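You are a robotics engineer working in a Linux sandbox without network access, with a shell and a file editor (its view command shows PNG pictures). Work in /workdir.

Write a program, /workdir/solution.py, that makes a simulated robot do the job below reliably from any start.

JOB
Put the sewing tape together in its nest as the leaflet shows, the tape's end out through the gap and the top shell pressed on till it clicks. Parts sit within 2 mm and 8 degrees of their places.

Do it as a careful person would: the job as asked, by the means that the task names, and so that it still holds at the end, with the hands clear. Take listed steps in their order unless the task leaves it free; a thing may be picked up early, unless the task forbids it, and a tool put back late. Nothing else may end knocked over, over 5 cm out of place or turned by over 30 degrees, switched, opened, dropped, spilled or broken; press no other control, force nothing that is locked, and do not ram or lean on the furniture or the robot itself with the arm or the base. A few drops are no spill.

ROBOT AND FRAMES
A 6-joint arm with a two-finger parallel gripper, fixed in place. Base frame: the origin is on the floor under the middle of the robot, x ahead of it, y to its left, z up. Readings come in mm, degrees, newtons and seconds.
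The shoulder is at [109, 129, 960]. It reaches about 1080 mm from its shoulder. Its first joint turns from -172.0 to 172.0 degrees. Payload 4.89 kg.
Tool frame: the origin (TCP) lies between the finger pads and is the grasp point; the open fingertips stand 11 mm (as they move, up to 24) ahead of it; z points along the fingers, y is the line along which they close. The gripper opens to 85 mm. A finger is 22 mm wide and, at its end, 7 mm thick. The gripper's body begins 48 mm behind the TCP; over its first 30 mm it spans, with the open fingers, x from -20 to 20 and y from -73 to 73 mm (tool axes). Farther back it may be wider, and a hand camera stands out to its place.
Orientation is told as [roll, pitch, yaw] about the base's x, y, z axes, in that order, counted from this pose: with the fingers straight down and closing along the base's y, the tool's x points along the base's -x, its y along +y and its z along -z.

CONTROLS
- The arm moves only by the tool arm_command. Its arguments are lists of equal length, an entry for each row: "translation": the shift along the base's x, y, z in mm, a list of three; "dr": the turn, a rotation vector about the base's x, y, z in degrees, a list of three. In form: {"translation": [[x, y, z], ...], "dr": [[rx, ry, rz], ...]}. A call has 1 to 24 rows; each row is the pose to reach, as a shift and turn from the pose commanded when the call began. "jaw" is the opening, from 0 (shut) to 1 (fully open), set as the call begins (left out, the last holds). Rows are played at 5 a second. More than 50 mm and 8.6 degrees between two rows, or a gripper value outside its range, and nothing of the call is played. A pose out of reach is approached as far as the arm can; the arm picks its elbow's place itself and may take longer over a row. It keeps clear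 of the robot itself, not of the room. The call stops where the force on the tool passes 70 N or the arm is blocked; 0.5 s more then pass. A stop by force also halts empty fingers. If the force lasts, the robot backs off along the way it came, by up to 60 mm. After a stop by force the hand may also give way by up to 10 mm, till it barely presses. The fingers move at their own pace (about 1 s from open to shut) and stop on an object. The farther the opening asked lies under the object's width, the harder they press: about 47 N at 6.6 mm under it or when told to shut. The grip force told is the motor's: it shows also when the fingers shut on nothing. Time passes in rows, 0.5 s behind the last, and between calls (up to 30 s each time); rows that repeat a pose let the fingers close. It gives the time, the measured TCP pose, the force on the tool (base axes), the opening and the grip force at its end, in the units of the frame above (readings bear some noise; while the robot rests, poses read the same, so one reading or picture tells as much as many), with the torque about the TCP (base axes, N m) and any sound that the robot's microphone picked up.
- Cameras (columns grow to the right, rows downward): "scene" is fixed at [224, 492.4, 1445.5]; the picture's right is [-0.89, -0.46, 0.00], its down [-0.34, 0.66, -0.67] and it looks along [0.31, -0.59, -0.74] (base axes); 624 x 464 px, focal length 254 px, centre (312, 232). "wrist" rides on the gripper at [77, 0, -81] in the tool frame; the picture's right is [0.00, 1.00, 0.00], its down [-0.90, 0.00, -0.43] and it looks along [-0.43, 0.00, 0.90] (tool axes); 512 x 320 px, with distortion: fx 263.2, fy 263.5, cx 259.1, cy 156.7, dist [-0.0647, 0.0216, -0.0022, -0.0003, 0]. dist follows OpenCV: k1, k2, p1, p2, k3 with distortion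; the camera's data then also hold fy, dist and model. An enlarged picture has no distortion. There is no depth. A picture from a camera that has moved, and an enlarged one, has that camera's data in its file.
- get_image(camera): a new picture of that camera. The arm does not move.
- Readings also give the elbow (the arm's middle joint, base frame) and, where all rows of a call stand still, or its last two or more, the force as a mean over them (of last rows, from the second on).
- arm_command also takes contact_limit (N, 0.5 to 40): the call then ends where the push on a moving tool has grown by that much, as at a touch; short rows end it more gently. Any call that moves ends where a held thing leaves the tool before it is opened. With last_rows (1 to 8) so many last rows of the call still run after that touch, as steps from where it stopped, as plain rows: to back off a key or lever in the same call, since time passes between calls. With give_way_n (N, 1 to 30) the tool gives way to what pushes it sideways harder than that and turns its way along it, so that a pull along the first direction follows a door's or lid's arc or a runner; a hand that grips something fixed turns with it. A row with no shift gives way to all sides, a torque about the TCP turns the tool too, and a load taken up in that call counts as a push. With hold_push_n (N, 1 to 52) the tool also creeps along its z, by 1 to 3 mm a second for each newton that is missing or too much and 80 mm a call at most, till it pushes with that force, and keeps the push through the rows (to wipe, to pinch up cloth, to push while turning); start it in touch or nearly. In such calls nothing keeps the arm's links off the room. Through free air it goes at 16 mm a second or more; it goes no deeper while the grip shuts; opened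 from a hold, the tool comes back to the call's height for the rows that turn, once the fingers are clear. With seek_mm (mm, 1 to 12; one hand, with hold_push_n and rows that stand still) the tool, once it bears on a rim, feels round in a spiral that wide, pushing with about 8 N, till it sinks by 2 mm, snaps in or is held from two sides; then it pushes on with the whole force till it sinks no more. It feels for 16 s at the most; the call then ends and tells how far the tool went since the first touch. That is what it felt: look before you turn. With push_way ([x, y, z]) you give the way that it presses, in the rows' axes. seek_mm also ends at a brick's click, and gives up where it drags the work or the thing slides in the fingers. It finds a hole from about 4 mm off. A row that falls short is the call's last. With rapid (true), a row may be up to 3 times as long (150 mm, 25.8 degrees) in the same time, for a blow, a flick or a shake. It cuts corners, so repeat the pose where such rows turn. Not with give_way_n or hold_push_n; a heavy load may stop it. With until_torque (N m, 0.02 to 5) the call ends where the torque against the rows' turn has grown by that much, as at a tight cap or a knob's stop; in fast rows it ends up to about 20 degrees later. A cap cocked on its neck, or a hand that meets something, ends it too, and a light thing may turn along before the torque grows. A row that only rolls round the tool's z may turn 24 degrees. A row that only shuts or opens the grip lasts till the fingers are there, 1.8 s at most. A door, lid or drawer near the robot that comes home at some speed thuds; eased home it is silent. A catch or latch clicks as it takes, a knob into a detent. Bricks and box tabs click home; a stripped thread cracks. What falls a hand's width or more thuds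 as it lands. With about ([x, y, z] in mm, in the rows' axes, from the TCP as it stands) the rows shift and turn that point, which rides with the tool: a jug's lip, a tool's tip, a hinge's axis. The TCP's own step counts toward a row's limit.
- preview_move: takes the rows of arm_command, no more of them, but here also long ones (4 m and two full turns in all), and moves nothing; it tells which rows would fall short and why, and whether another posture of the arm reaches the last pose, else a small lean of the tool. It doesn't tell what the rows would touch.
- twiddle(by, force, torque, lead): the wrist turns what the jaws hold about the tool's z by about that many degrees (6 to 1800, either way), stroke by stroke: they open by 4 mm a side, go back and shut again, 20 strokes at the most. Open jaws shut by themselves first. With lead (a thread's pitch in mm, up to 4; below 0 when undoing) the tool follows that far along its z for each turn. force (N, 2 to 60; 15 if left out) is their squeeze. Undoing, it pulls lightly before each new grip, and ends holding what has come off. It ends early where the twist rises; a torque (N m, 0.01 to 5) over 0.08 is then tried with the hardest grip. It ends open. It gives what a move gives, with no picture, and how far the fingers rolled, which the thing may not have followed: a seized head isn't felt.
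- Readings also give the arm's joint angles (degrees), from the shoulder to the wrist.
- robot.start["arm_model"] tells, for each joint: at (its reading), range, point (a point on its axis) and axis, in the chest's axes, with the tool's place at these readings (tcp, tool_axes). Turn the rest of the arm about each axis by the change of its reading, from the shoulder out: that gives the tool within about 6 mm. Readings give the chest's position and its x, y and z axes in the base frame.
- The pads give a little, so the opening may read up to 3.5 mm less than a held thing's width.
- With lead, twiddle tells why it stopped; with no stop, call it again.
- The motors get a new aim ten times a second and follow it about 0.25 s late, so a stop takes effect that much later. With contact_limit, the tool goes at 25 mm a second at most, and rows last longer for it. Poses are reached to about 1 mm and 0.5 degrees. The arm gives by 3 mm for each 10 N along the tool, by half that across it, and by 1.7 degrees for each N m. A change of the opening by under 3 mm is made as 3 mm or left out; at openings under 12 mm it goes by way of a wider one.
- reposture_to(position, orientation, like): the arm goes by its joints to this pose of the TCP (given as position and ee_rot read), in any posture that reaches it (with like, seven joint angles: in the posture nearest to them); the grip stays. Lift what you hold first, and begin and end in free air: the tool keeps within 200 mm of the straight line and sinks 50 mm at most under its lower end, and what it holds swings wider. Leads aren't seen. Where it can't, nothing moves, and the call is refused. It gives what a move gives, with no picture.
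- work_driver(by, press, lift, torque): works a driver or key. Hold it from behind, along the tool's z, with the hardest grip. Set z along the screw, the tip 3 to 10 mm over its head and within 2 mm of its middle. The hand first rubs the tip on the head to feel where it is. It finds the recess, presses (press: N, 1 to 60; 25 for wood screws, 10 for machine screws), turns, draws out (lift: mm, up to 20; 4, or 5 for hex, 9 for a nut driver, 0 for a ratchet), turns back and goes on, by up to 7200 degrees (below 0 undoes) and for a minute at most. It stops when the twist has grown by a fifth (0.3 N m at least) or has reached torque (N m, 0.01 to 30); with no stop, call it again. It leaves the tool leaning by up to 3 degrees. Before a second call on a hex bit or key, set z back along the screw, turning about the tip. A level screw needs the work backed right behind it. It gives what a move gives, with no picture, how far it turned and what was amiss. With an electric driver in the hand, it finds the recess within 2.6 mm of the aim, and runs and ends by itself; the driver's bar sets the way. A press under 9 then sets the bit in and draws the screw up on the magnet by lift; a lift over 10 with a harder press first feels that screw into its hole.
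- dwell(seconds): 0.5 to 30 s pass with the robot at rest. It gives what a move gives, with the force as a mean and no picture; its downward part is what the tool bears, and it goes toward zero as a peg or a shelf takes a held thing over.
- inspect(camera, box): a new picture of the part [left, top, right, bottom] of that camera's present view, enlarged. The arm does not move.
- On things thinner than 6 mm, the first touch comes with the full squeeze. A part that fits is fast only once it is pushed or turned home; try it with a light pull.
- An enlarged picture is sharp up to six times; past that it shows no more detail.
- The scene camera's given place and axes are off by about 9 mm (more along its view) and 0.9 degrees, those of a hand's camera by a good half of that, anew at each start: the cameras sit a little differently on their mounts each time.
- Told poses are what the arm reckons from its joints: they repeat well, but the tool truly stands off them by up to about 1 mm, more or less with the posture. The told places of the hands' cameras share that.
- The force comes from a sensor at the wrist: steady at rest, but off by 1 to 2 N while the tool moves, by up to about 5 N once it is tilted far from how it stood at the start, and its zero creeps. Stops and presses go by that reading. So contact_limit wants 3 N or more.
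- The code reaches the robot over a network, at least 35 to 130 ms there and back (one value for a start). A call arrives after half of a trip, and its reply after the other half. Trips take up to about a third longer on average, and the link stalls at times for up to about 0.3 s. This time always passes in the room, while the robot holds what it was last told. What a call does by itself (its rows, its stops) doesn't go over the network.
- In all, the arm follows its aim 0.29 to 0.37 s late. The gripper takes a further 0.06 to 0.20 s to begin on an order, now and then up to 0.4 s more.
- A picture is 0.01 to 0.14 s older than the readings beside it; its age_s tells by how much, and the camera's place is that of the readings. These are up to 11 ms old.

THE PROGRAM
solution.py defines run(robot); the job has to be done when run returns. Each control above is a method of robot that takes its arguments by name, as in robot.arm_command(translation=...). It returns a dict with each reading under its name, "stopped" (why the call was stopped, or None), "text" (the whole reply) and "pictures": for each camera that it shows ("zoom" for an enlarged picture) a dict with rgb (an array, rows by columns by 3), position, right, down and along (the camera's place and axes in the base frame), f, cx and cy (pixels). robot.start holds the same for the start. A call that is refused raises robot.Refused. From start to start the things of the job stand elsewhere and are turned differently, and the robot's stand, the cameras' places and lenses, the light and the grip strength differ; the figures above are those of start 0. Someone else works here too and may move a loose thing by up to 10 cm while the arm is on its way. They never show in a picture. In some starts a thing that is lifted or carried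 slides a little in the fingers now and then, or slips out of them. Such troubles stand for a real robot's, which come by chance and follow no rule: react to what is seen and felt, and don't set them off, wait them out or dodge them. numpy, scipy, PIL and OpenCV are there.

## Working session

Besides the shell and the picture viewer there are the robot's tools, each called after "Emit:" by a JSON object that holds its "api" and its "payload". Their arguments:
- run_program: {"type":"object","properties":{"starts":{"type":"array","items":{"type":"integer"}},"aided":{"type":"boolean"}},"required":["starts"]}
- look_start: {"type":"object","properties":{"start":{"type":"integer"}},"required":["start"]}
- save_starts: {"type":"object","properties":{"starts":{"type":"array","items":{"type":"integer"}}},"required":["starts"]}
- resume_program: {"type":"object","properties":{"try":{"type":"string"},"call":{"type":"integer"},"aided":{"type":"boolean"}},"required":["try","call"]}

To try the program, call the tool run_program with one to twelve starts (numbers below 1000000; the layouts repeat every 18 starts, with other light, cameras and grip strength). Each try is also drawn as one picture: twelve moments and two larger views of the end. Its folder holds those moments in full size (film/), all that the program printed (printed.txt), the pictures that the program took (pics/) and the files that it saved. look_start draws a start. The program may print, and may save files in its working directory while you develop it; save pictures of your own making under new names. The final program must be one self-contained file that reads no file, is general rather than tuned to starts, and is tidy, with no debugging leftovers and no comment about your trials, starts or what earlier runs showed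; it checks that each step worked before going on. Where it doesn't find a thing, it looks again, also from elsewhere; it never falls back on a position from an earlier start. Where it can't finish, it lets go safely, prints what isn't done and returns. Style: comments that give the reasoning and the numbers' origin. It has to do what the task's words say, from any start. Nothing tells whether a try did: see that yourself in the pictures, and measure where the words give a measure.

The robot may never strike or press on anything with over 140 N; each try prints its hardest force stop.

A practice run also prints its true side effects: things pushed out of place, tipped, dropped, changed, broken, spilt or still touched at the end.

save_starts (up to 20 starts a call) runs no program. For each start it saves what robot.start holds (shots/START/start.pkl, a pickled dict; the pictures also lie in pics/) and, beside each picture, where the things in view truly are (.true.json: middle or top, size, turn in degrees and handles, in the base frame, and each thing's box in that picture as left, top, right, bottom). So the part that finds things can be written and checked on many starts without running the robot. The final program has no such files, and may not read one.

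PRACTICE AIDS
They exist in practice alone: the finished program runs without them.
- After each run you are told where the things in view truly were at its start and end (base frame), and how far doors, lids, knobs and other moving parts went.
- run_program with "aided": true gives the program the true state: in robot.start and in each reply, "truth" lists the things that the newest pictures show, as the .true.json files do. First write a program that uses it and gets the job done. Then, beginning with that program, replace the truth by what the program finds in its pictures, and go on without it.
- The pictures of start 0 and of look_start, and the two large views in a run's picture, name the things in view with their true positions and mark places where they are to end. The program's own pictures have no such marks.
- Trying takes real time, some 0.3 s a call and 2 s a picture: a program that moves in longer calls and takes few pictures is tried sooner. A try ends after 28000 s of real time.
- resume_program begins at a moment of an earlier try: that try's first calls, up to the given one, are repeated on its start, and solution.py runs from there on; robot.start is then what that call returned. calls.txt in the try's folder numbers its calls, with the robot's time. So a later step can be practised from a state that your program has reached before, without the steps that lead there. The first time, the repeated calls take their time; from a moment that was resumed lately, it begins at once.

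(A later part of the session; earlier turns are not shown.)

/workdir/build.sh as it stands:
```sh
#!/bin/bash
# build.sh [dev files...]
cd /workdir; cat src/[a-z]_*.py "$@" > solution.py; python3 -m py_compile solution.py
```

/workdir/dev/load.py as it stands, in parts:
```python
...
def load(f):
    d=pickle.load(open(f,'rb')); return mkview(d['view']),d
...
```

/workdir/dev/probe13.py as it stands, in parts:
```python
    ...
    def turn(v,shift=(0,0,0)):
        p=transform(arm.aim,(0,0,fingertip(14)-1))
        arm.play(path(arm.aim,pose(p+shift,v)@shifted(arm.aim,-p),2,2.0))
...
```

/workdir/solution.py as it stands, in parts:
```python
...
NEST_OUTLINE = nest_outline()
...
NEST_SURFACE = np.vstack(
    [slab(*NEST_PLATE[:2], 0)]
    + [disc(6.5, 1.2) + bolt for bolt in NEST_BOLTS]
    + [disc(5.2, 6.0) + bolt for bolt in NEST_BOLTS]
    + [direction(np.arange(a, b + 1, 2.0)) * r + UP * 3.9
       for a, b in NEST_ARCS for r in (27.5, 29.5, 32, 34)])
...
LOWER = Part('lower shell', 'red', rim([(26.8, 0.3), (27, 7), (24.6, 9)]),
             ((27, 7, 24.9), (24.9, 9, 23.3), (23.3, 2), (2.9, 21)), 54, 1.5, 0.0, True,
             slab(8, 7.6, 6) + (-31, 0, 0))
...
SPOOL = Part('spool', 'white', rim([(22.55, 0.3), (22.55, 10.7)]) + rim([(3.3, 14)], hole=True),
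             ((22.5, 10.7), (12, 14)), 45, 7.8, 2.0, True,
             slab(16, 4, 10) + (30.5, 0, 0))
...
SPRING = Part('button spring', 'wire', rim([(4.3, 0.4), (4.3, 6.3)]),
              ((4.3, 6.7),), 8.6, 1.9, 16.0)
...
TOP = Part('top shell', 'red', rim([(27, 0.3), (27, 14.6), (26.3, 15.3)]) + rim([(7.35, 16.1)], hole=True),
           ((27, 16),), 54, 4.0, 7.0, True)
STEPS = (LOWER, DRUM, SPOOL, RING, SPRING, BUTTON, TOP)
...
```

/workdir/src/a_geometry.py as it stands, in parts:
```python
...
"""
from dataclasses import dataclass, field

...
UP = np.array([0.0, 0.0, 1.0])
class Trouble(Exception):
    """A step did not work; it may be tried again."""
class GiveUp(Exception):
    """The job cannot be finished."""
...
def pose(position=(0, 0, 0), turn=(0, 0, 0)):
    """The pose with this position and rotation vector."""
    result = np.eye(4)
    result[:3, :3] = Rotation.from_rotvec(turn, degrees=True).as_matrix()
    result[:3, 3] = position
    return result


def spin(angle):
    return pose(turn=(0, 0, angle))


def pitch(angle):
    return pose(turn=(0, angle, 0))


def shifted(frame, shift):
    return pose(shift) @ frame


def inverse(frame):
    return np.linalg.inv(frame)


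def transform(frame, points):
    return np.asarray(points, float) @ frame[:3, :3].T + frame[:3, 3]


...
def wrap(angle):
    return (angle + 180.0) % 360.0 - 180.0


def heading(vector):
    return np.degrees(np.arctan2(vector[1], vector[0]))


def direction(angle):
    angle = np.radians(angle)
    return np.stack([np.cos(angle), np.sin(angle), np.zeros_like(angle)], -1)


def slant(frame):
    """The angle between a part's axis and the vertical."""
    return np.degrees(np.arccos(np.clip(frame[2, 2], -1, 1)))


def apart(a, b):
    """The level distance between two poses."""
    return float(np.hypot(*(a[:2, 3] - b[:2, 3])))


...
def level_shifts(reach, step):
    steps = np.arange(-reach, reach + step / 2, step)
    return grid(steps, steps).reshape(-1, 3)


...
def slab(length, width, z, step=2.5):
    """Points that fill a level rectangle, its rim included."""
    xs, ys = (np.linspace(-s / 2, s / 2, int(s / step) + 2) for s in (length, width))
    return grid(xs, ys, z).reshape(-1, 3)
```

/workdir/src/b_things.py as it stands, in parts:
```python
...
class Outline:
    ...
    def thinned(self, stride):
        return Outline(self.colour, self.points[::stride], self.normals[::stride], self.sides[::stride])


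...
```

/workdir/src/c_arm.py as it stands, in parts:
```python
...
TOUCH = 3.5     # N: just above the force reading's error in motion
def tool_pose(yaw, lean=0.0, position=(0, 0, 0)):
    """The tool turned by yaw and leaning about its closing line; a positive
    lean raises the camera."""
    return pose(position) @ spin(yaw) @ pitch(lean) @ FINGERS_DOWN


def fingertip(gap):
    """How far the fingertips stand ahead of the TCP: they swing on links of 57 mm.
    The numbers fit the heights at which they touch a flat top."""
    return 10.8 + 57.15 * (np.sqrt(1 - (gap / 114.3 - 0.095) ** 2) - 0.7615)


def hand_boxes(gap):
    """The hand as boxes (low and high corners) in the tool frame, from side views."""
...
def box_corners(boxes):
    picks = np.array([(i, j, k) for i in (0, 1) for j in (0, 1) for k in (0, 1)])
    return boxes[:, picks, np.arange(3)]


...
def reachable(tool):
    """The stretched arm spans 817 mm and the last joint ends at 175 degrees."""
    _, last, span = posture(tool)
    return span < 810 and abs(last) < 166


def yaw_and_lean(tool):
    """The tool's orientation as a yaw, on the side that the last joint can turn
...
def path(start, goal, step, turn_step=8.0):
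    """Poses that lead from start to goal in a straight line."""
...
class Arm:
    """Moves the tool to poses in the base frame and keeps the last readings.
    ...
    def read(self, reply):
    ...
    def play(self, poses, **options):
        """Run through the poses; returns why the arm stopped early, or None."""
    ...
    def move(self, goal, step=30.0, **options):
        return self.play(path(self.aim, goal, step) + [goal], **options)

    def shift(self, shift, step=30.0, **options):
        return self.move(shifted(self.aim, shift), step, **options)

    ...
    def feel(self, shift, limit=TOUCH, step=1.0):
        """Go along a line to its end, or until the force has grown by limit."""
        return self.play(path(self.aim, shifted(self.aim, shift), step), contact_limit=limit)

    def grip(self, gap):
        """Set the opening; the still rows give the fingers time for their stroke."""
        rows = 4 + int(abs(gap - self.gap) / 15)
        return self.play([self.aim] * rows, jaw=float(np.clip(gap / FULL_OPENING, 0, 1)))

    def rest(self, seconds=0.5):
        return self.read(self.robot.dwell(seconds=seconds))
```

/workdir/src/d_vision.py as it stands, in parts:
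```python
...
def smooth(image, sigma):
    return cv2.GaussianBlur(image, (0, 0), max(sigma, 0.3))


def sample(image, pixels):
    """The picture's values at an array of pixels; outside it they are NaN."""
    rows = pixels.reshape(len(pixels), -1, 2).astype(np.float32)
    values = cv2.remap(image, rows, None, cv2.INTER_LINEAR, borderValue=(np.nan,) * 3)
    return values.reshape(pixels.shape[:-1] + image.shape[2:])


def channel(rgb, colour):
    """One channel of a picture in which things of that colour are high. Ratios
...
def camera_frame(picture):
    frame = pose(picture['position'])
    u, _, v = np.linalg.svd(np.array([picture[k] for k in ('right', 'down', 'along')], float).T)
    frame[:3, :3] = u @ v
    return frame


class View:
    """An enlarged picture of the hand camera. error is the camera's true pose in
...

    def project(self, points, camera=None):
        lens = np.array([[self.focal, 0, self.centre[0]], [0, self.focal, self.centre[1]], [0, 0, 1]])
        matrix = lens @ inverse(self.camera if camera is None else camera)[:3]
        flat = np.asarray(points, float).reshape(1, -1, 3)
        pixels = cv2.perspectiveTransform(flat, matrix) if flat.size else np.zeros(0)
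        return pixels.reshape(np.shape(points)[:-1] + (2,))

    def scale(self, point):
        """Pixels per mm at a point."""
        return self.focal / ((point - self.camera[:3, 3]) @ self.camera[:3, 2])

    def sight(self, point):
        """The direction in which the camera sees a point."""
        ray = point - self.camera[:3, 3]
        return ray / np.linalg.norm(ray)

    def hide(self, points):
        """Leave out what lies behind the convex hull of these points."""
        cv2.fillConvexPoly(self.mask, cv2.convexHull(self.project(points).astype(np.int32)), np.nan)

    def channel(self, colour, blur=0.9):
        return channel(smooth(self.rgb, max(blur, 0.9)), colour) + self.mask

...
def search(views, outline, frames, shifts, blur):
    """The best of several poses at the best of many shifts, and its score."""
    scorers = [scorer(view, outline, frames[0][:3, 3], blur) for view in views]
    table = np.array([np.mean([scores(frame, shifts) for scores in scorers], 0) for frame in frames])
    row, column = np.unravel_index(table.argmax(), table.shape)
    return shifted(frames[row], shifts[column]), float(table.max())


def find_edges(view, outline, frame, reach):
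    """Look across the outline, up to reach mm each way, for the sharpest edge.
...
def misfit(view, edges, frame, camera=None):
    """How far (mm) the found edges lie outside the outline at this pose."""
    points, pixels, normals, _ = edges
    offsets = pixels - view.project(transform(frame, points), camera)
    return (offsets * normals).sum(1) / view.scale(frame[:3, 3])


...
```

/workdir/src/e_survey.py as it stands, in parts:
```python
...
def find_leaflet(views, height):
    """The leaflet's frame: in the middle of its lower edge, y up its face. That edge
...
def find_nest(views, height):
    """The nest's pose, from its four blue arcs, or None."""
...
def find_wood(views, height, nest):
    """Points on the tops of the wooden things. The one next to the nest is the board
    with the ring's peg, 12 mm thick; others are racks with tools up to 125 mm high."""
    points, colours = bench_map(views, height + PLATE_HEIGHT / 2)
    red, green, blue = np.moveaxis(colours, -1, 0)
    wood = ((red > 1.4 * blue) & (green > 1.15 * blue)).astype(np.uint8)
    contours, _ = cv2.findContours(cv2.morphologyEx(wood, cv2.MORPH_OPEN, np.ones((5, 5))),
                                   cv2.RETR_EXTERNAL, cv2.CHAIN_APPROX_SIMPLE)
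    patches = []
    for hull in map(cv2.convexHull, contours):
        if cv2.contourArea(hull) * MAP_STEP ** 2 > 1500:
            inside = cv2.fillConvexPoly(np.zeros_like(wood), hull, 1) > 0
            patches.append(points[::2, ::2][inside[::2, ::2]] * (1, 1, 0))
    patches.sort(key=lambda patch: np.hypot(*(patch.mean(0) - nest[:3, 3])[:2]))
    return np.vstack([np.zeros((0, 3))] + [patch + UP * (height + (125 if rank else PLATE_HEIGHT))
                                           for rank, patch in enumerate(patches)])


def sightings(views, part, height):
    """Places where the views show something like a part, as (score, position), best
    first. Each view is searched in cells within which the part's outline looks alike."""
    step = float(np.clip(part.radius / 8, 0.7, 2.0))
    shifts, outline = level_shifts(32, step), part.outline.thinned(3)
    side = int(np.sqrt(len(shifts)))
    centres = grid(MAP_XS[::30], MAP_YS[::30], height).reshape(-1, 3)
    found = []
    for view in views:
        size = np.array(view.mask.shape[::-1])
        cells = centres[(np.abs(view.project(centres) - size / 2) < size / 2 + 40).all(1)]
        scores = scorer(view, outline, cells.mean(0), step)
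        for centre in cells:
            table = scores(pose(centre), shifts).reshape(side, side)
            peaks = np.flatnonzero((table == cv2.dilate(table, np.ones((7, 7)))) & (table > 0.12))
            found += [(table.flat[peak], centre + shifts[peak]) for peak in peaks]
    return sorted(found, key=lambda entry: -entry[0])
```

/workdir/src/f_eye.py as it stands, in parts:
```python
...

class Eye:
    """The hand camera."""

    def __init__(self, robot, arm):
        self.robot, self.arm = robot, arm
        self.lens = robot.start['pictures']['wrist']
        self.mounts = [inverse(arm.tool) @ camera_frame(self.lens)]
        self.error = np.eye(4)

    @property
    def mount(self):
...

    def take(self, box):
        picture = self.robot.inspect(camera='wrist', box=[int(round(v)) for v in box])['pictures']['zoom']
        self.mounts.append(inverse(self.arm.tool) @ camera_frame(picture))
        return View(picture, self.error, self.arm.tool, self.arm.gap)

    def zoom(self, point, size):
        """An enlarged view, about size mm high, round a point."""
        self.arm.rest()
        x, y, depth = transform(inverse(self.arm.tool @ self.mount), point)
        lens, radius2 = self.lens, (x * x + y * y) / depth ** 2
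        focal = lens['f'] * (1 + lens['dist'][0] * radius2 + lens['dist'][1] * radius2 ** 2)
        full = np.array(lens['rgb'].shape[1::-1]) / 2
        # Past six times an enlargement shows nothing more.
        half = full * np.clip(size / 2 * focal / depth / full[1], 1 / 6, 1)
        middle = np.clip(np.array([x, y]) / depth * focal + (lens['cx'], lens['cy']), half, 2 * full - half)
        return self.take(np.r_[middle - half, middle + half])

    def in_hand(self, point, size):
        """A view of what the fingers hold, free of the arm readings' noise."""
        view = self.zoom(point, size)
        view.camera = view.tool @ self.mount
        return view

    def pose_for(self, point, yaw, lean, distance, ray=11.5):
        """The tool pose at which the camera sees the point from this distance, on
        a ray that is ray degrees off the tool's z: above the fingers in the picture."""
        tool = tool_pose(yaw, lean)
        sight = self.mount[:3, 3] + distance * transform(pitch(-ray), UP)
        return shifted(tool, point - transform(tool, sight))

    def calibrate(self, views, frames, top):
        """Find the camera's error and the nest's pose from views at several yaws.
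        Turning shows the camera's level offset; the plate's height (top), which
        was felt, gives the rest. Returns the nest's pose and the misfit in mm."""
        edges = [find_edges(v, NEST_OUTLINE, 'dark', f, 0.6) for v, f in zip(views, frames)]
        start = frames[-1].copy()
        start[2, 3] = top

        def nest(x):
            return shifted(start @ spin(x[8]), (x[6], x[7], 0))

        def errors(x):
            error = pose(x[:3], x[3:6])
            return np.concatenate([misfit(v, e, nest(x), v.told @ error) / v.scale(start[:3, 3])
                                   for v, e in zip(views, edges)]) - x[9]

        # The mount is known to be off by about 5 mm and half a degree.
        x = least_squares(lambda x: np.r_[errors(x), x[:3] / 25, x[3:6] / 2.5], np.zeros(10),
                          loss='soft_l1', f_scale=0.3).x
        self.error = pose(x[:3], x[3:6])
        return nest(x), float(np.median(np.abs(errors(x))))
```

View /tmp/w/m.png

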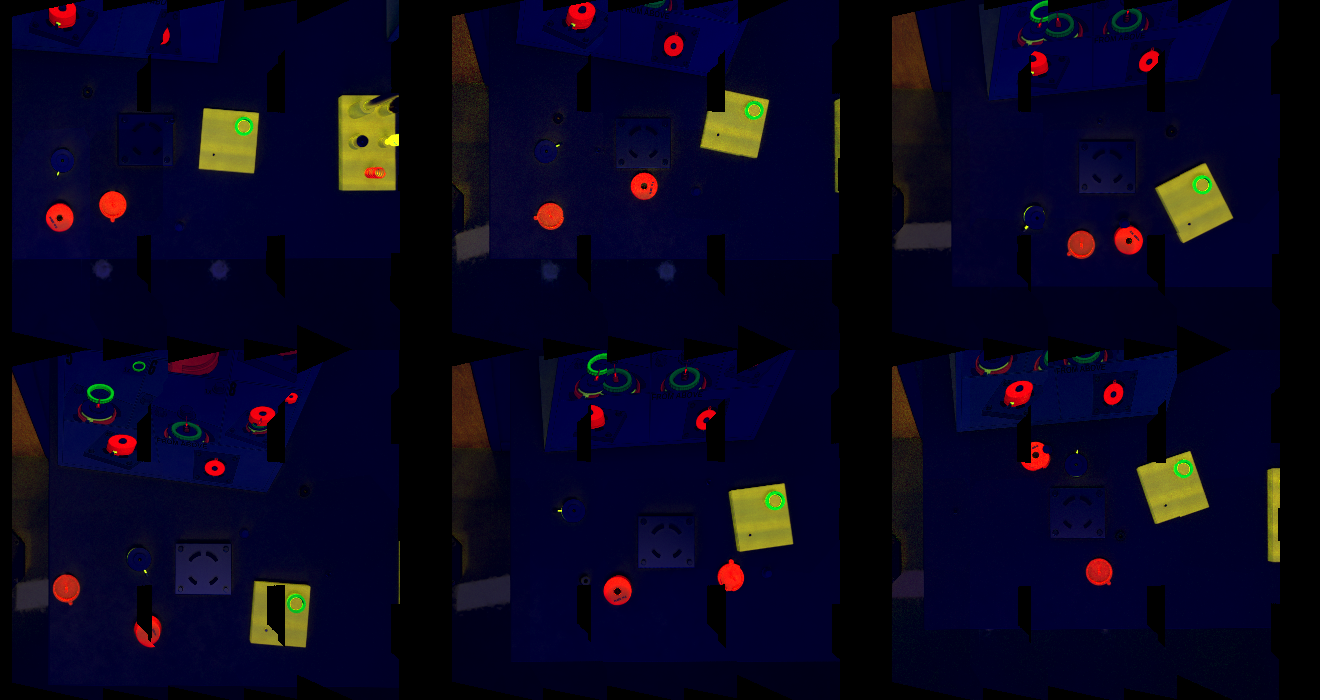

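```bash
cd /workdir && python3 - <<'E'
s=open('src/d_vision.py').read()
s=s.replace('''        cv2.fillConvexPoly(self.mask, cv2.convexHull(self.project(points).astype(np.int32)), np.nan)
''','''        ahead = points[transform(inverse(self.camera), points)[:, 2] > 20]
        if len(ahead):
            cv2.fillConvexPoly(self.mask, cv2.convexHull(self.project(ahead).astype(np.int32)), np.nan)
''')
s+='''

# ---------------------------------------------------------------- recognising a part

def turns_of(part, frame):
    """The poses to try for a round part: the spring's coils differ with its turn."""
    return [frame @ spin(angle) for angle in (range(0, 360, 60) if part is SPRING else (0,))]


def attitudes(part, slants, point):
    """Poses of a part at these slants, in all directions, resting on a point."""
    frames = []
    for angle in slants:
        for yaw in range(0, 360, 15 if angle % 180 else 360):
            frame = spin(yaw) @ pitch(angle)
            foot = np.r_[part.middle(frame)[:2], transform(frame, part.surface())[:, 2].min()]
            frames.append(shifted(frame, point - foot))
    return frames


def recognise(views, part, outline, frames, reach, rises, tilt):
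    """Search round the poses, by reach mm sideways and at several rises along the line
    of sight, then fit; tilt is the leeway in slant. Returns the pose and the match
    from 0 to 1: the share of the outline that is there, less if its edges are faint."""
    step = max(np.hypot(*outline.points[:, 0, :2].T).max() / 14, 0.35)
    ray = views[0].sight(part.middle(frames[0]))
    ray = ray / ray[2]
    shifts = np.vstack([level_shifts(reach, step) + ray * rise for rise in rises])
    frame, _ = search(views[:1], outline.thinned(3), frames, shifts, step)
    shifts = np.vstack([level_shifts(step, step / 2) + ray * rise for rise in np.arange(-8, 8.1, 0.8)])
    frame, _ = search(views, outline, turns_of(part, frame), shifts, max(step / 2, 0.35))
    frame, share = fit(views, outline, frame, (2, 2, 4, tilt, tilt, 0))
    _, score = search(views, outline, [frame], np.zeros((1, 3)), 0.35)
    return frame, share * min(score / 0.25, 1.0)


def key_angle(view, part, frame):
    """The turn of a keyed part about its axis, from the mark that it carries: the
    lower shell's eyelet, the spool's yellow tape, the top shell's white print.
    Returns the turned pose, or None if the mark does not show."""
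    radii, height, half_width, offset = {LOWER: ((28.5, 34), 5.8, 7, 180),
                                         SPOOL: ((24, 30), 9.3, 2, 0),
                                         TOP: ((12.5, 23), 15.8, 44, 180)}[part]
    angles = np.arange(0, 360, 0.5)
    points = transform(frame, direction(angles)[:, None] * np.arange(*radii, 0.25)[:, None] + UP * height)
    red, green, blue = np.moveaxis(view.rgb + 12, -1, 0)
    if part is LOWER:
        image = view.channel('red') > 0.3
    elif part is SPOOL:
        image = np.minimum(red, green) > 1.25 * blue
    else:
        size = int(2.5 * view.scale(frame[:3, 3])) | 1
        image = cv2.morphologyEx(smooth(np.log(green), 0.7), cv2.MORPH_TOPHAT, np.ones((size, size))) > 0.3
    marks = np.nan_to_num(sample(image + view.mask, view.project(points))).mean(1)
    offsets = wrap(angles[None] - angles[:, None])
    middle = ((np.abs(offsets) <= half_width) @ marks).argmax()
    inside = np.abs(offsets[middle]) <= half_width + 5
    total = np.cumsum(marks[inside][np.argsort(offsets[middle][inside])])
    if total[-1] < 0.25 * half_width:
        return None
    # Midway between the mark's two ends, so that uneven letters do not matter.
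    ends = np.interp(np.array([0.04, 0.96]) * total[-1], total, np.sort(offsets[middle][inside]))
    return frame @ spin(angles[middle] + ends.mean() + 0.25 + offset)
'''
open('src/d_vision.py','w').write(s)

s=open('src/e_survey.py').read()
s=s.replace('''    red, green, blue = np.moveaxis(colours, -1, 0)
    wood = ((red > 1.4 * blue) & (green > 1.15 * blue)).astype(np.uint8)''','''    red, green, blue = np.moveaxis(colours / np.nanmedian(colours, (0, 1)), -1, 0)
    wood = ((red > 1.5 * blue) & (green > 1.25 * blue)).astype(np.uint8)''')
s=s.replace('''as (score, position), best
    first. Each view is searched in cells within which the part's outline looks alike."""''','''as (score, position, line of
    sight). Each view is searched in cells within which the part's outline looks alike."""''')
s=s.replace('''            found += [(table.flat[peak], centre + shifts[peak]) for peak in peaks]
    return sorted(found, key=lambda entry: -entry[0])''','''            found += [(table.flat[peak], centre + shifts[peak], view.sight(centre + shifts[peak]))
                      for peak in peaks]
    return found''')
open('src/e_survey.py','w').write(s)

s=open('src/f_eye.py').read()
s='\n\n# ---------------------------------------------------------------- the hand camera\n\n'+s[s.index('class Eye'):]
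s=s.replace('''    """The hand camera."""
''','''    """The hand camera. error is its true pose in the frame that is told of it."""
''')
s=s.replace('''        self.error = np.eye(4)
''','''        self.error = np.eye(4)
        self.doubt = 7.0    # how far the fingers may be from where a picture should show them
''')
a=s.index('    def take('); b=s.index('    def pose_for')
s=s[:a]+'''    def zoom(self, point, size):
        """An enlarged view, about size mm high, round a point."""
        arm, lens = self.arm, self.lens
        arm.rest()
        x, y, depth = transform(inverse(arm.tool @ self.mount), point)
        radius2 = (x * x + y * y) / depth ** 2
        focal = lens['f'] * (1 + lens['dist'][0] * radius2 + lens['dist'][1] * radius2 ** 2)
        full = np.array(lens['rgb'].shape[1::-1]) / 2
        # Past six times an enlargement shows nothing more.
        half = full * np.clip(size / 2 * focal / depth / full[1], 1 / 6, 1)
        middle = np.clip(np.array([x, y]) / depth * focal + (lens['cx'], lens['cy']), half, 2 * full - half)
        box = [int(round(edge)) for edge in np.r_[middle - half, middle + half]]
        picture = self.robot.inspect(camera='wrist', box=box)['pictures']['zoom']
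        self.mounts.append(inverse(arm.tool) @ camera_frame(picture))
        view = View(picture, self.error)
        fingers = hand_boxes(arm.gap)[:6] + np.array([[-self.doubt], [self.doubt]])
        for corners in transform(arm.tool, box_corners(fingers)):
            view.hide(corners)
        return view

    def in_hand(self, point, size):
        """A view for measuring from the tool, free of the noise in the readings."""
        view = self.zoom(point, size)
        view.camera = self.arm.tool @ self.mount
        return view

'''+s[b:]
s=s.replace("find_edges(v, NEST_OUTLINE, 'dark', f, 0.6)","find_edges(v, NEST_OUTLINE, f, 0.6)")
s=s.replace('''            return np.concatenate([misfit(v, e, nest(x), v.told @ error) / v.scale(start[:3, 3])
                                   for v, e in zip(views, edges)]) - x[9]''','''            return np.concatenate([misfit(v, e, nest(x), v.told @ error) for v, e in zip(views, edges)]) - x[9]''')
s=s.replace("        self.error = pose(x[:3], x[3:6])\n        return","        self.error, self.doubt = pose(x[:3], x[3:6]), 0.7\n        return")
open('src/f_eye.py','w').write(s)
E
cat > src/g_bench.py <<'E'


# ---------------------------------------------------------------- getting about on the bench

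def clearance(tool, gap, obstacles):
    """The least distance from the hand to points on the tops of other things.
    Points under the hand's lowest corner are passed over."""
    boxes = hand_boxes(gap)
    lowest = transform(tool, box_corners(boxes))[..., 2].min()
    points = transform(inverse(tool), obstacles[obstacles[:, 2] > lowest - 0.2])
    points = points[(np.abs(points[:, :2]) < 125).all(1)][:, None]
    outside = np.maximum(np.maximum(boxes[:, 0] - points, points - boxes[:, 1]), 0)
    return float(np.sqrt((outside ** 2).sum(2).min(initial=1e4)))


class Bench:
    """What is known of the bench: where things are and what is in the way."""

    def __init__(self):
        self.height = 730.0     # a usual bench; it is measured at the nest
        self.nest = None
        self.leaflet = np.zeros((0, 3))     # points on its face
        self.wood = np.zeros((0, 3))
        self.places = {}        # the last known pose of each part
        self.seated = []

    def surface(self, without=None):
        points = [self.leaflet, self.wood]
        points += [transform(frame, part.surface()) for part, frame in self.places.items() if part is not without]
        return np.vstack(points + ([] if self.nest is None else [transform(self.nest, NEST_SURFACE)]))

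    def tall_things(self):
        return np.vstack([self.leaflet, self.wood[self.wood[:, 2] > self.height + 2 * PLATE_HEIGHT]])

    def stack_top(self):
        """The height of the highest point that a part has to pass on its way in."""
        return self.nest[2, 3] + max([3.9] + [part.seat + part.height for part in self.seated])

    def safe_height(self):
        """The height that clears all low things; before the survey, the leaflet too."""
        if self.nest is None:
            return self.height + 280
        tops = [transform(frame, part.surface())[:, 2].max() for part, frame in self.places.items()]
        return max([self.height + 30, self.stack_top()] + tops) + 8

    def loose(self):
        return [part for part in self.places if part not in self.seated]


class Traveller:
    """Takes the hand, and what it holds, from place to place."""

    def __init__(self, robot):
        self.arm = Arm(robot)
        self.eye = Eye(robot, self.arm)
        self.bench = Bench()
        self.held = None        # the part in the hand
        self.hold = None        # its pose in the tool frame

    def lowest(self, tool):
        """The height of the lowest point of the hand and of what it holds."""
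        points = box_corners(hand_boxes(self.arm.gap)).reshape(-1, 3)
        if self.held:
            points = np.vstack([points, transform(self.hold, self.held.surface())])
        return transform(tool, points)[:, 2].min()

    def turn_to(self, tool):
        """By how many degrees the hand has to turn to reach this pose."""
        return np.linalg.norm(yaw_and_lean(tool) - yaw_and_lean(self.arm.tool))

    def check_grip(self, stopped=None):
        """Fingers that have lost their part reach the opening asked and stop pressing."""
        if self.held and (self.arm.squeeze < 3 or 'left the tool' in (stopped or '')):
            part, self.held = self.held, None
            self.bench.places[part] = pose(np.r_[(self.arm.tool @ self.hold)[:2, 3], self.bench.height])
            raise Trouble(f'the {part.name} slipped out of the fingers')

    def check(self, stopped):
        self.check_grip(stopped)
        if stopped:
            raise Trouble(f'the arm stopped: {stopped}')

    def travel(self, goal):
        """Go up, across at a height that clears the bench's things, and down."""
        def raised(tool):
            return shifted(tool, UP * max(0.0, height - self.lowest(tool)))

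        obstacles = self.bench.tall_things()
        for height in self.bench.safe_height() + np.arange(0, 300, 25):
            start, end = raised(self.arm.aim), raised(goal)
            across = [raised(tool) for tool in path(start, end, 16 if self.held else 35)]
            if all(clearance(tool, self.arm.gap, obstacles) > 8 for tool in across):
                break
        self.check(self.arm.play(path(self.arm.aim, start, 15) + across + path(end, goal, 15) + [goal]))

    def lower(self, depth, limit=TOUCH, step=1.0):
        """Go straight down by depth or until the force has grown by limit; tells which."""
        stopped = self.arm.feel(-UP * depth, limit, step)
        self.check_grip(stopped)
        return bool(stopped)

    def aim_camera(self, point, distance, yaws=None, ray=11.5, lean=11.5):
        """Bring the camera before a point, as near to the wished distance and lean as
        reach and room allow. Where lean and ray are equal, it looks straight down."""
        now = yaw_and_lean(self.arm.tool)[0]
        yaws = now + np.arange(-180, 180, 15) if yaws is None else yaws
        options = [(abs(yaw - now) / 200 + abs(other - lean) / 8 + extra / 30, yaw, other, distance + extra)
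                   for yaw in yaws for other in (11.5, 0, 22, -12, 33, -24, 44) for extra in (0, 35, 80, 160)]
        obstacles = self.bench.surface()
        for _, *option in sorted(options):
            tool = self.eye.pose_for(point, *option, ray)
            if (reachable(tool) and self.lowest(tool) > self.bench.height + 35
                    and clearance(tool, self.arm.gap, obstacles) > 12):
                return self.travel(tool)
        raise Trouble('there is no place to look from')

    def look(self, point, size, distance=150.0, **wishes):
        self.aim_camera(point, distance, **wishes)
        return self.eye.zoom(point, size)

    def feel_height(self, tool, gap, expected, doubt):
        """The height at which the fingertips, set to this opening over a level place
        (the tool's yaw and x, y), first touch something."""
        arm = self.arm
        if abs(arm.gap - gap) > 2:
            self.check(arm.shift(UP * max(0.0, expected + doubt + 12 - self.lowest(arm.aim))))
            arm.grip(gap)
        start = shifted(tool, UP * (expected + doubt + fingertip(gap) - tool[2, 3]))
        if apart(start, arm.aim) < 20 and self.turn_to(start) < 20:
            self.check(arm.move(start))
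        else:
            self.travel(start)
        self.lower(2 * doubt, step=min(doubt / 8, 2.0))
        return arm.tool[2, 3] - fingertip(arm.gap)
E
cat > src/h_finder.py <<'E'


# ---------------------------------------------------------------- finding the nest and the parts

SURVEY_YAW = 165    # the camera on the far side, where the arm holds it over most of the bench


class Finder(Traveller):
    """Surveys the bench, calibrates the camera and measures where the parts are."""

    def __init__(self, robot):
        super().__init__(robot)
        self.overview = []      # the views of the latest survey

    def survey(self, middles, distance):
        """Picture the bench in rows, each of three enlarged views side by side."""
        size, views = 0.49 * distance, []
        for y in middles:
            for x in np.arange(430, 1140, 0.73 * size):
                point = np.array([x, y, self.bench.height])
                try:
                    self.aim_camera(point, distance, [SURVEY_YAW, SURVEY_YAW - 10, 0])
                except Trouble:
                    continue
                views += [self.eye.zoom(point + side * 0.95 * size * self.arm.tool[:3, 1], size)
                          for side in (-1, 0, 1)]
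        return self.without_leaflet(views)

    def without_leaflet(self, views):
        """The leaflet shows the nest and the parts too, so it is left out."""
        for view in views:
            view.hide(self.bench.leaflet)
        return views

    def learn_fixtures(self):
        """Find the leaflet and the wooden things in the survey, with the camera as now known."""
        bench = self.bench
        for view in self.overview:
            view.camera = view.told @ self.eye.error
        face = find_leaflet(self.overview, bench.height)
        if face is not None:
            bench.leaflet = transform(face, slab(LEAFLET_WIDTH + 20, LEAFLET_LENGTH, 0, 10)
                                      + (0, LEAFLET_LENGTH / 2, 0))
        return self.without_leaflet([view.copy() for view in self.overview])

    def explore(self):
        """Survey the bench from high above, find the nest and calibrate on it."""
        bench = self.bench
        for y in (200, 0, 400, 200):
            self.overview += self.survey([y], 390)
            views = self.learn_fixtures()
            bench.nest = find_nest(views, bench.height)
            if bench.nest is None:
                continue
            bench.wood = find_wood(views, bench.height, bench.nest)
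            try:
                self.calibrate()
            except Trouble as trouble:
                print(f'{trouble}; looking for the nest again')
                continue
            self.overview = self.learn_fixtures()
            bench.wood = find_wood(self.overview, bench.height, bench.nest)
            return
        raise GiveUp('the nest was not found')

    def calibrate(self):
        """Measure the camera's error and the nest's pose from four sides."""
        bench, views, frames = self.bench, [], []
        # Half of the views are from above, half are aslant like those of a held part.
        above, aslant = dict(distance=200.0), dict(distance=160.0, ray=32, lean=0)
        for yaw, wishes in ((140, aslant), (80, dict(distance=260.0)), (-40, aslant), (-100, above),
                            (-130, aslant), (0, above), (50, aslant), (150, above)):
            view = self.look(bench.nest[:3, 3], 110, yaws=yaw + np.array([0, -15, 15, -30, 30]), **wishes)
            frame, _ = search([view], NEST_OUTLINE, [bench.nest @ spin(a) for a in (0, -3, 3)],
                              level_shifts(24, 1.0), 1.2)
            frame, share = fit([view], NEST_OUTLINE, frame, (3, 3, 10, 1, 1, 5))
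            if share > 0.5:
                views.append(view)
                frames.append(frame)
            if len(views) == 4:
                break
        else:
            raise Trouble('the nest does not show')
        bench.nest, _ = self.eye.calibrate(views, frames, np.mean([f[2, 3] for f in frames]))
        top = self.feel_plate()
        bench.nest, miss = self.eye.calibrate(views, frames, top)
        if miss > 0.4:
            raise Trouble('the views of the nest do not agree')
        bench.height = top - PLATE_HEIGHT

    def feel_plate(self):
        """The height of the nest's plate. A part may lie on it, so it is felt in several
        places until the two lowest agree."""
        heights = []
        for x, y in ((10, 0), (-12, 0), (0, 42), (0, -42), (38, 0)):
            place = tool_pose(heading(self.bench.nest[:3, 1]), 0, transform(self.bench.nest, (x, y, 0)))
            rough = self.feel_height(place, 0, self.bench.nest[2, 3], 24)
            # The quick touch presses the hand in a little; a slow one follows.
            heights = sorted(heights + [self.feel_height(place, 0, rough, 3)])
            self.arm.shift(UP * 24)
            if len(heights) > 1 and heights[1] - heights[0] < 1.0:
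                return np.mean(heights[:2])
        raise Trouble('the nest\'s plate was not felt')
E
python3 - <<'E'
s=open('/workdir/src/d_vision.py').read()
s=s.replace('''    def project(self''','''    def copy(self):
        other = copy.copy(self)
        other.mask = self.mask.copy()
        return other

    def project(self''')
open('/workdir/src/d_vision.py','w').write(s)
s=open('/workdir/src/a_geometry.py').read()
s=s.replace("from dataclasses","import copy\nfrom dataclasses")
open('/workdir/src/a_geometry.py','w').write(s)
E
mv src/h_job.py /tmp/w/old_job.py
cat > dev/hook.py <<'E'


# ======== development hook ========
import pickle, time, traceback
np.set_printoptions(precision=2, suppress=True, linewidth=200)
TN={'lower shell':'lower tape shell','spring drum':'spring drum','spool':'tape spool','brake ring':'brake ring','button spring':'button spring','rewind button':'rewind button','top shell':'top tape shell'}
SPY=[None]
def log(*a): open('log.txt','a').write(' '.join(str(round(x,2) if isinstance(x,float) else x) for x in a)+'\n')
class Spy:
    def __init__(s,r):
        s.r=r; s.start=r.start; s.Refused=r.Refused; s.T={}; s.n=0; s.cnt=0; s.upd(r.start); SPY[0]=s
    def upd(s,o):
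        for t in o.get('truth',[]): s.T[t['name']]=t
    def __getattr__(s,k):
        f=getattr(s.r,k)
        def g(**kw):
            o=f(**kw); s.upd(o); s.n+=1
            if 'position' in o and k!='dwell' and k!='inspect':
                extra={a:(round(b,3) if isinstance(b,float) else b) for a,b in kw.items() if a not in('translation','dr')}
                log(f"      {s.n} t={o['time']} rows={len(kw.get('dr',[]))} {extra or ''} -> {o['position']} {o['ee_rot']} F={o['ft_force']} gap={o['finger_gap']} g={o['finger_force']} {(o['stopped'] or '')[:50]} {o.get('heard','')}")
            return o
        return g
def vdict(view):
    d=dict(view.__dict__); d['rgb']=d['rgb'].astype('u1'); d['mask']=d['mask'].astype('f2'); return d
def fs(F): return '%s yaw %.1f slant %.1f'%(F[:3,3],heading(F[:3,0]),slant(F))
def note(tag,views,part,frame,share):
    s=SPY[0]; s.cnt+=1; t=s.T.get(TN.get(part.name)) if part else None
    log(f'[{s.n}] #{s.cnt} {tag} {part.name if part else ""}',fs(frame),'match %.2f'%share,('| true',t['centre'],t.get('foot_top_z'),t['yaw'],t['tilt']) if t else '')
    pickle.dump(dict(view=vdict(views[-1]),views=[vdict(v) for v in views[:-1]],tag=tag,part=part and part.name,frame=frame,share=share,truth=t),open(f'n{s.cnt:03d}.pkl','wb'))
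def _byo(outline):
    return next((p for p in STEPS if p.outline is outline),None)
_fit=fit
def fit(views,outline,frame,*a,**k):
    F,sh=_fit(views,outline,frame,*a,**k)
    import sys; who=sys._getframe(1).f_code.co_name
    if who!='recognise': note(who,views,_byo(outline),F,sh)
    return F,sh
_rec=recognise
def recognise(views,part,outline,frames,*a,**k):
    F,sh=_rec(views,part,outline,frames,*a,**k); note('rec%d'%len(frames),views,part,F,sh); return F,sh
def trace(cls,*names):
    for name in names:
        if not hasattr(cls,name): continue
        def mk(f,name):
            def g(self,*a,**k):
                log(f'[{SPY[0].n}] > {name}',*[x.name for x in a if isinstance(x,Part)])
                try: r=f(self,*a,**k)
                except Trouble as e: log(f'[{SPY[0].n}] ! {name}: {e}'); raise
                if isinstance(r,(float,bool)): log(f'[{SPY[0].n}] < {name}',r)
                return r
            return g
        setattr(cls,name,mk(getattr(cls,name),name))
def save_state(job):
    s=SPY[0]; b=dict(job.bench.__dict__); b['seated']=[p.name for p in b['seated']]; b['places']={p.name:f for p,f in b['places'].items()}
    j={k:v for k,v in job.__dict__.items() if k not in('arm','eye','bench','held','overview')}
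    pickle.dump(dict(bench=b,eye={k:v for k,v in job.eye.__dict__.items() if k not in('robot','arm')},job=j,held=job.held and job.held.name,aim=job.arm.aim,T=s.T,n=s.n,cnt=s.cnt),open(f'state_{s.n}.pkl','wb')); log('   state',s.n)
def load_state(robot,f,cls):
    import os
    d=pickle.load(open(f,'rb')); P={p.name:p for p in STEPS}; robot=Spy(robot)
    job=cls.__new__(cls); job.arm=Arm(robot); job.eye=Eye.__new__(Eye); job.eye.__dict__.update(d['eye'],robot=robot,arm=job.arm)
    job.bench=Bench(); job.bench.__dict__.update(d['bench']); job.bench.seated=[P[n] for n in d['bench']['seated']]; job.bench.places={P[n]:f for n,f in d['bench']['places'].items()}
    job.__dict__.update(d['job']); job.held=P.get(d['held']); job.arm.aim=d['aim']; robot.T=d['T']; robot.n=d['n']; robot.cnt=d['cnt']; job.overview=[]
    sv=os.path.dirname(f)+'/sv.pkl'
    if os.path.exists(sv):
        for x in pickle.load(open(sv,'rb'))['views']:
            v=View.__new__(View); v.__dict__.update(x); v.rgb=v.rgb.astype('f4'); v.mask=v.mask.astype('f4'); job.overview.append(v)
    return job
def save_survey(job): pickle.dump(dict(views=[vdict(v) for v in job.overview],T=SPY[0].T,nest=job.bench.nest,height=job.bench.height,wood=job.bench.wood,leaflet=job.bench.leaflet),open('sv.pkl','wb'))
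E
cat > dev/probe15.py <<'E'
def run(robot):
    robot=Spy(robot); job=Finder(robot); b=job.bench
    trace(Finder,'feel_height','calibrate','survey')
    job.explore(); save_survey(job); save_state(job)
    print('nest',fs(b.nest),job.eye.error[:3,3])
    for p in STEPS:
        t=robot.T.get(TN[p.name])
        if not t: print('no truth',p.name); continue
        F=pose(np.r_[np.array(t['centre'][:2])+np.random.uniform(-6,6,2),b.height])
        v=job.look(p.middle(F),p.span+24)
        recognise([v],p,p.outline,[F],18,(0,12,24),0.3)
E
./build.sh dev/hook.py dev/probe15.py
```

```text
(no output)
```

Emit:
{"api": "run_program", "payload": {"starts": [18,29], "aided": true}}

```text
start 18: the program ran to its end; ended at 122 s after 87 calls; force stops 0; side effects: none; picture: runs/033_start18/film.png
truly, at the start (base frame, mm): lower tape shell middle [594.0, 137.0, 740.0], turned 180.0 degrees; spring drum middle [544.0, 367.0, 734.0], turned 76.0 degrees; tape spool middle [491.0, 222.0, 737.0], turned -20.0 degrees; brake ring middle [853.0, 294.0, 751.0], turned -5.0 degrees; button spring middle [714.0, 306.0, 745.0], turned -110.0 degrees; rewind button middle [726.0, 98.0, 735.0], turned 55.0 degrees; top tape shell middle [488.0, 117.0, 738.0], turned 122.0 degrees; small parts board middle [825.0, 268.0, 741.0], turned -5.0 degrees
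truly, at the end (base frame, mm): lower tape shell middle [594.0, 137.0, 740.0], turned 180.0 degrees; spring drum middle [544.0, 367.0, 734.0], turned 76.0 degrees; tape spool middle [491.0, 222.0, 737.0], turned -20.0 degrees; top tape shell middle [488.0, 117.0, 738.0], turned 122.0 degrees; small parts board middle [825.0, 268.0, 741.0], turned -5.0 degrees
nest [659.89 270.02 741.63] yaw -89.8 slant 0.4 [1.24 4.49 2.87]

start 29: the program crashed; ended at 175 s after 170 calls; force stops 0; side effects: none; picture: runs/033_start29/film.png
truly, at the start (base frame, mm): lower tape shell middle [488.0, 75.0, 740.0], turned -164.0 degrees; tape spool middle [633.0, 132.0, 737.0], turned 28.0 degrees; brake ring middle [939.0, 57.0, 751.0], turned -4.0 degrees; rewind button middle [842.0, 190.0, 735.0], turned 70.0 degrees; top tape shell middle [650.0, -4.0, 738.0], turned -62.0 degrees; sewing tape leaflet middle [689.0, 393.0, 863.0], turned -7.0 degrees; door lever middle [239.0, 622.0, 1021.0], turned to -0.0 degrees (shut 0.0, open 40.0)
truly, at the end (base frame, mm): lower tape shell middle [488.0, 75.0, 740.0], turned -164.0 degrees; spring drum middle [962.0, 272.0, 734.0], turned 64.0 degrees; tape spool middle [633.0, 132.0, 737.0], turned 28.0 degrees; brake ring middle [939.0, 57.0, 751.0], turned -4.0 degrees; button spring middle [1010.0, 108.0, 733.0], turned 138.0 degrees; rewind button middle [842.0, 190.0, 735.0], turned 70.0 degrees; top tape shell middle [650.0, -4.0, 738.0], turned -62.0 degrees; press ram middle [1177.0, 177.0, 797.0], turned 0.0 degrees; small parts board middle [912.0, 31.0, 741.0], turned -4.0 degrees; eyelet die middle [1177.0, 115.0, 754.0], turned 0.0 degrees; clamp knob middle [1233.0, 177.0, 763.0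], turned 0.0 degrees; sewing tape leaflet middle [689.0, 393.0, 863.0], turned -7.0 degrees; tooling rack middle [1205.0, 115.0, 752.0], turned 0.0 degrees; stop screw middle [1233.0, 115.0, 759.0], turned 0.0 degrees; return spring middle [1205.0, 55.0, 755.0], turned 0.0 degrees
truly, parts that move: door lever turns from 0 (shut) to 40 (open) degrees: -0 at the start, -0 to -0 on the way, -0 at the end; light switch rocker turns from -7 (shut) to 7 (open) degrees: 7 at the start, 7 to 7 on the way, 7 at the end
Traceback (most recent call last):
  File "solution.py", line 1111, in run
    job.explore(); save_survey(job); save_state(job)
    ~~~~~~~~~~~^^
  File "solution.py", line 1000, in explore
    raise GiveUp('the nest was not found')
<run_path>.GiveUp: the nest was not found
```

```bash
cd /workdir && cut -c1-200 runs/033_start18/log.txt | head -90; cat runs/033_start29/printed.txt | head; cut -c1-170 runs/033_start29/log.txt | head -40
```

```text
[0] > survey
      1 t=3.1 rows=12  -> [488.4, 201.3, 1024.6] [-0.1, 11.7, -0.1] F=[-0.7, -0.2, 1.1] gap=85.3 g=0.1  
      8 t=8.5 rows=7  -> [628.4, 200.4, 1024.2] [0.0, 11.4, -0.1] F=[-1.3, 0.5, 1.6] gap=85.3 g=0.0  
      15 t=13.9 rows=7  -> [767.5, 200.3, 1023.9] [0.0, 11.3, -0.1] F=[0.1, -0.7, 1.5] gap=85.3 g=0.0  
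      22 t=22.5 rows=23  -> [795.4, 224.7, 1024.4] [0.3, 11.5, 155.2] F=[0.1, -0.4, 1.5] gap=85.3 g=0.0  
      29 t=28.0 rows=7  -> [934.4, 224.7, 1024.0] [0.4, 11.5, 155.2] F=[0.2, -0.8, 1.4] gap=85.3 g=0.0  
      36 t=33.6 rows=8  -> [979.5, 267.8, 982.3] [-0.3, 32.9, 154.9] F=[0.1, 0.7, 1.2] gap=85.3 g=0.0  
[42] > calibrate
      43 t=47.7 rows=14  -> [656.8, 263.7, 795.7] [0.0, 0.0, 155.1] F=[-0.1, -0.4, 1.1] gap=85.3 g=0.0  
[45] #1 calibrate  [666.74 268.64 741.36] yaw -89.7 slant 0.4 match 0.95 
      46 t=51.4 rows=9  -> [629.2, 323.3, 906.1] [0.1, 11.5, 110.0] F=[-1.1, 0.0, 1.7] gap=85.3 g=0.0  
[48] #2 calibrate  [664.54 263.1  743.33] yaw -89.7 slant 0.7 match 0.94 
      49 t=57.2 rows=19  -> [642.5, 269.5, 795.7] [-0.3, 0.1, -10.0] F=[-0.8, -0.1, 1.3] gap=85.3 g=0.0  
[51] #3 calibrate  [652.83 269.64 741.16] yaw -89.8 slant 0.5 match 0.94 
      52 t=61.3 rows=11  -> [670.6, 213.0, 846.6] [0.1, 11.5, -70.1] F=[1.0, 0.5, 0.5] gap=85.3 g=0.0  
[54] #4 calibrate  [655.67 276.38 743.3 ] yaw -89.8 slant 0.4 match 0.95 
[54] > feel_height
      55 t=63.6 rows=2  -> [670.6, 213.0, 846.5] [0.1, 11.5, -70.1] F=[0.9, 0.3, 0.3] gap=85.3 g=0.2  
      56 t=67.2 rows=9 {'jaw': 0.0} -> [670.7, 212.6, 846.5] [0.1, 11.5, -70.1] F=[0.1, 0.0, 0.8] gap=0.0 g=27.8  
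      57 t=70.3 rows=12  -> [660.0, 259.5, 789.9] [0.0, 0.0, 0.2] F=[-0.8, 0.3, 1.4] gap=0.0 g=27.7  
      58 t=73.9 rows=24 {'contact_limit': 3.5} -> [660.3, 260.0, 765.8] [0.0, 0.0, 0.2] F=[-0.7, -0.1, 2.1] gap=0.0 g=27.9 stopped in row 15: the force on the tool changed b 
[58] < feel_height 741.63
[58] > feel_height
      59 t=74.9 rows=2  -> [660.5, 260.0, 769.0] [0.0, 0.0, 0.2] F=[0.0, -0.1, 0.9] gap=0.0 g=28.1  
      60 t=77.5 rows=17 {'contact_limit': 3.5} -> [660.3, 259.9, 765.9] [0.0, 0.0, 0.2] F=[-0.7, 0.3, 2.3] gap=0.0 g=28.0 stopped in row 10: the force on the tool changed b 
[60] < feel_height 741.73
      61 t=78.6 rows=2  -> [659.7, 260.0, 789.7] [0.0, 0.0, 0.2] F=[-0.7, 0.5, 1.7] gap=0.0 g=28.4  
[61] > feel_height
      62 t=80.1 rows=4  -> [660.3, 281.9, 790.7] [0.0, 0.0, 0.2] F=[-1.0, 0.4, 0.8] gap=0.0 g=27.9  
      63 t=83.7 rows=24 {'contact_limit': 3.5} -> [660.0, 282.1, 765.8] [0.0, 0.0, 0.2] F=[-0.7, -0.1, 2.0] gap=0.0 g=27.9 stopped in row 15: the force on the tool changed b 
[63] < feel_height 741.63
[63] > feel_height
      64 t=84.8 rows=2  -> [659.9, 282.0, 768.9] [0.0, 0.0, 0.2] F=[-0.6, 0.2, 1.2] gap=0.0 g=28.1  
      65 t=88.2 rows=17 {'contact_limit': 3.5} -> [659.9, 281.7, 765.7] [0.0, 0.0, 0.2] F=[-1.1, 0.9, 1.4] gap=0.0 g=28.1 stopped in row 15: the force on the tool changed b 
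[65] < feel_height 741.53
      66 t=89.3 rows=2  -> [659.6, 281.7, 789.4] [0.0, 0.0, 0.2] F=[-0.8, -0.4, 1.2] gap=0.0 g=27.9  
   state 66
      67 t=97.9 rows=8  -> [650.8, 134.5, 796.1] [0.0, 11.5, 0.2] F=[-1.0, -0.2, 1.6] gap=0.0 g=28.2  
[69] #5 rec1 lower shell [593.59 140.61 729.63] yaw -0.0 slant 0.0 match 0.90 ('| true', [594.0, 137.0, 740.0], [730.0, 751.0], 180.0, 0)
      70 t=101.8 rows=10  -> [602.0, 360.7, 824.9] [-0.1, 11.5, 0.2] F=[-0.9, -0.3, 1.5] gap=0.0 g=28.2  
[72] #6 rec1 spring drum [544.21 366.88 730.19] yaw 0.0 slant 0.0 match 1.00 ('| true', [544.0, 367.0, 734.0], [730.0, 738.0], 76.0, 0)
      73 t=105.2 rows=8  -> [545.6, 222.0, 793.0] [0.0, 11.5, 0.2] F=[-0.6, -0.8, 1.5] gap=0.0 g=28.1  
[75] #7 rec1 spool [493.43 229.3  730.02] yaw -0.0 slant 0.1 match 0.97 ('| true', [491.0, 222.0, 737.0], [730.0, 744.0], -20.0, 0)
      76 t=109.7 rows=13  -> [892.1, 253.6, 822.8] [0.0, 11.3, -44.8] F=[-0.9, -0.1, 1.1] gap=0.0 g=28.5  
[78] #8 rec1 brake ring [852.67 294.04 749.53] yaw 0.0 slant 0.2 match 0.89 ('| true', [853.0, 294.0, 751.0], [749.0, 753.0], -5.0, 0)
      79 t=113.2 rows=8  -> [747.9, 271.2, 824.1] [0.0, 11.4, -44.8] F=[-0.6, -0.1, 1.1] gap=0.0 g=28.2  
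[81] #9 rec1 button spring [714.45 305.63 743.97] yaw 0.0 slant 0.2 match 0.76 ('| true', [714.0, 306.0, 745.0], [742.0, 749.0], -110.0, 0)
      82 t=117.2 rows=10  -> [766.2, 57.9, 825.7] [0.0, 11.4, -44.7] F=[0.2, 0.1, 1.0] gap=0.0 g=27.9  
[84] #10 rec1 rewind button [726.08  97.71 730.2 ] yaw -0.0 slant 0.1 match 0.88 ('| true', [726.0, 98.0, 735.0], [730.0, 739.0], 55.0, 0)
      85 t=121.3 rows=11  -> [520.9, 83.6, 793.6] [0.0, 11.4, -44.8] F=[-0.2, 0.3, 1.4] gap=0.0 g=28.5  
[87] #11 rec1 top shell [487.76 116.85 729.2 ] yaw 0.0 slant 0.3 match 1.00 ('| true', [488.0, 117.0, 738.0], [730.0, 746.0], 122.0, 0)
Traceback (most recent call last):
  File "solution.py", line 1111, in run
    job.explore(); save_survey(job); save_state(job)
    ~~~~~~~~~~~^^
  File "solution.py", line 1000, in explore
    raise GiveUp('the nest was not found')
[0] > survey
      1 t=2.3 rows=8  -> [488.9, 201.0, 1023.9] [0.0, 11.7, -0.1] F=[-0.4, -0.2, 0.2] gap=85.3 g=0.0  
      8 t=7.9 rows=7  -> [628.9, 200.8, 1024.5] [0.0, 11.7, -0.1] F=[-0.5, -0.5, 0.2] gap=85.3 g=0.1  
      15 t=13.3 rows=7  -> [768.0, 200.3, 1024.0] [0.1, 11.2, 0.0] F=[-0.7, -0.8, 0.4] gap=85.3 g=0.0  
      22 t=22.0 rows=23  -> [795.3, 224.2, 1024.6] [-0.2, 11.3, 154.9] F=[-0.1, 0.2, 0.0] gap=85.3 g=0.0  
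      29 t=27.5 rows=7  -> [934.5, 224.4, 1024.4] [0.1, 11.6, 154.9] F=[0.1, -0.2, -0.6] gap=85.3 g=0.1  
      36 t=33.1 rows=8  -> [979.4, 268.2, 982.7] [0.1, 33.0, 155.3] F=[0.0, 0.6, -0.2] gap=85.3 g=0.2  
[42] > survey
      43 t=49.0 rows=24  -> [489.1, 1.1, 1024.1] [0.2, 11.6, 0.1] F=[0.3, -0.4, 0.4] gap=85.3 g=0.1  
      44 t=49.9 rows=1  -> [489.3, 1.1, 1024.1] [0.1, 11.6, 0.1] F=[0.2, -0.4, 0.3] gap=85.3 g=0.0  
      51 t=55.3 rows=7  -> [628.3, 1.3, 1024.5] [0.1, 11.6, 0.1] F=[-0.3, 0.0, 0.4] gap=85.3 g=0.0  
      58 t=60.8 rows=7  -> [768.0, 0.7, 1024.4] [0.2, 11.6, 0.1] F=[-0.3, -0.3, 0.2] gap=85.3 g=0.1  
      65 t=69.5 rows=23  -> [795.1, 23.9, 1024.3] [0.1, 11.3, 154.8] F=[-0.5, 0.4, 0.0] gap=85.3 g=0.1  
      72 t=74.9 rows=7  -> [933.8, 24.3, 1024.0] [-0.1, 11.6, 155.2] F=[-0.1, 0.3, -0.6] gap=85.3 g=0.1  
      79 t=80.6 rows=8  -> [980.3, 68.0, 982.6] [-0.1, 33.1, 155.1] F=[0.1, 0.2, -0.1] gap=85.3 g=0.0  
[85] > survey
      86 t=97.4 rows=24  -> [375.1, 424.6, 1025.0] [0.2, 11.4, 155.0] F=[0.1, -0.2, -0.3] gap=85.3 g=0.1  
      87 t=98.5 rows=2  -> [375.8, 424.6, 1025.0] [0.2, 11.3, 155.0] F=[0.4, -0.1, -0.2] gap=85.3 g=0.0  
      94 t=104.0 rows=7  -> [515.4, 424.1, 1024.1] [0.0, 11.6, 154.9] F=[-0.4, 0.4, -0.1] gap=85.3 g=0.0  
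      101 t=109.4 rows=7  -> [655.5, 424.4, 1024.3] [-0.1, 11.6, 154.9] F=[-0.4, -0.1, 0.0] gap=85.3 g=0.1  
      108 t=114.9 rows=7  -> [794.2, 424.6, 1024.6] [0.0, 11.5, 155.0] F=[0.0, 0.1, -0.2] gap=85.3 g=0.1  
      115 t=120.3 rows=7  -> [879.9, 428.7, 1008.9] [-0.1, 22.0, 165.1] F=[0.4, 0.5, -0.2] gap=85.3 g=0.0  
      122 t=126.3 rows=7  -> [884.9, 464.6, 1014.2] [-0.2, 43.8, 165.1] F=[0.4, 0.4, -0.3] gap=85.3 g=0.0  
[128] > survey
      129 t=143.6 rows=20  -> [372.5, 214.6, 1024.3] [0.0, 11.4, 164.8] F=[-0.2, 0.2, -0.1] gap=85.3 g=0.0  
      136 t=149.3 rows=7  -> [512.4, 214.3, 1024.6] [0.0, 11.4, 164.8] F=[-0.2, 0.1, 0.1] gap=85.3 g=0.1  
      143 t=154.8 rows=7  -> [651.9, 214.3, 1024.2] [0.0, 11.4, 164.8] F=[0.0, 0.1, 0.0] gap=85.3 g=0.2  
      150 t=160.2 rows=7  -> [791.3, 215.0, 1024.9] [0.0, 11.4, 164.8] F=[0.0, 0.3, 0.0] gap=85.3 g=0.1  
      157 t=165.7 rows=7  -> [931.0, 214.6, 1024.6] [0.0, 11.4, 164.8] F=[-0.1, 0.1, -0.4] gap=85.3 g=0.0  
      164 t=171.4 rows=8  -> [970.5, 241.3, 982.7] [0.0, 33.0, 165.4] F=[-0.2, 0.5, -0.5] gap=85.3 g=0.1  
```

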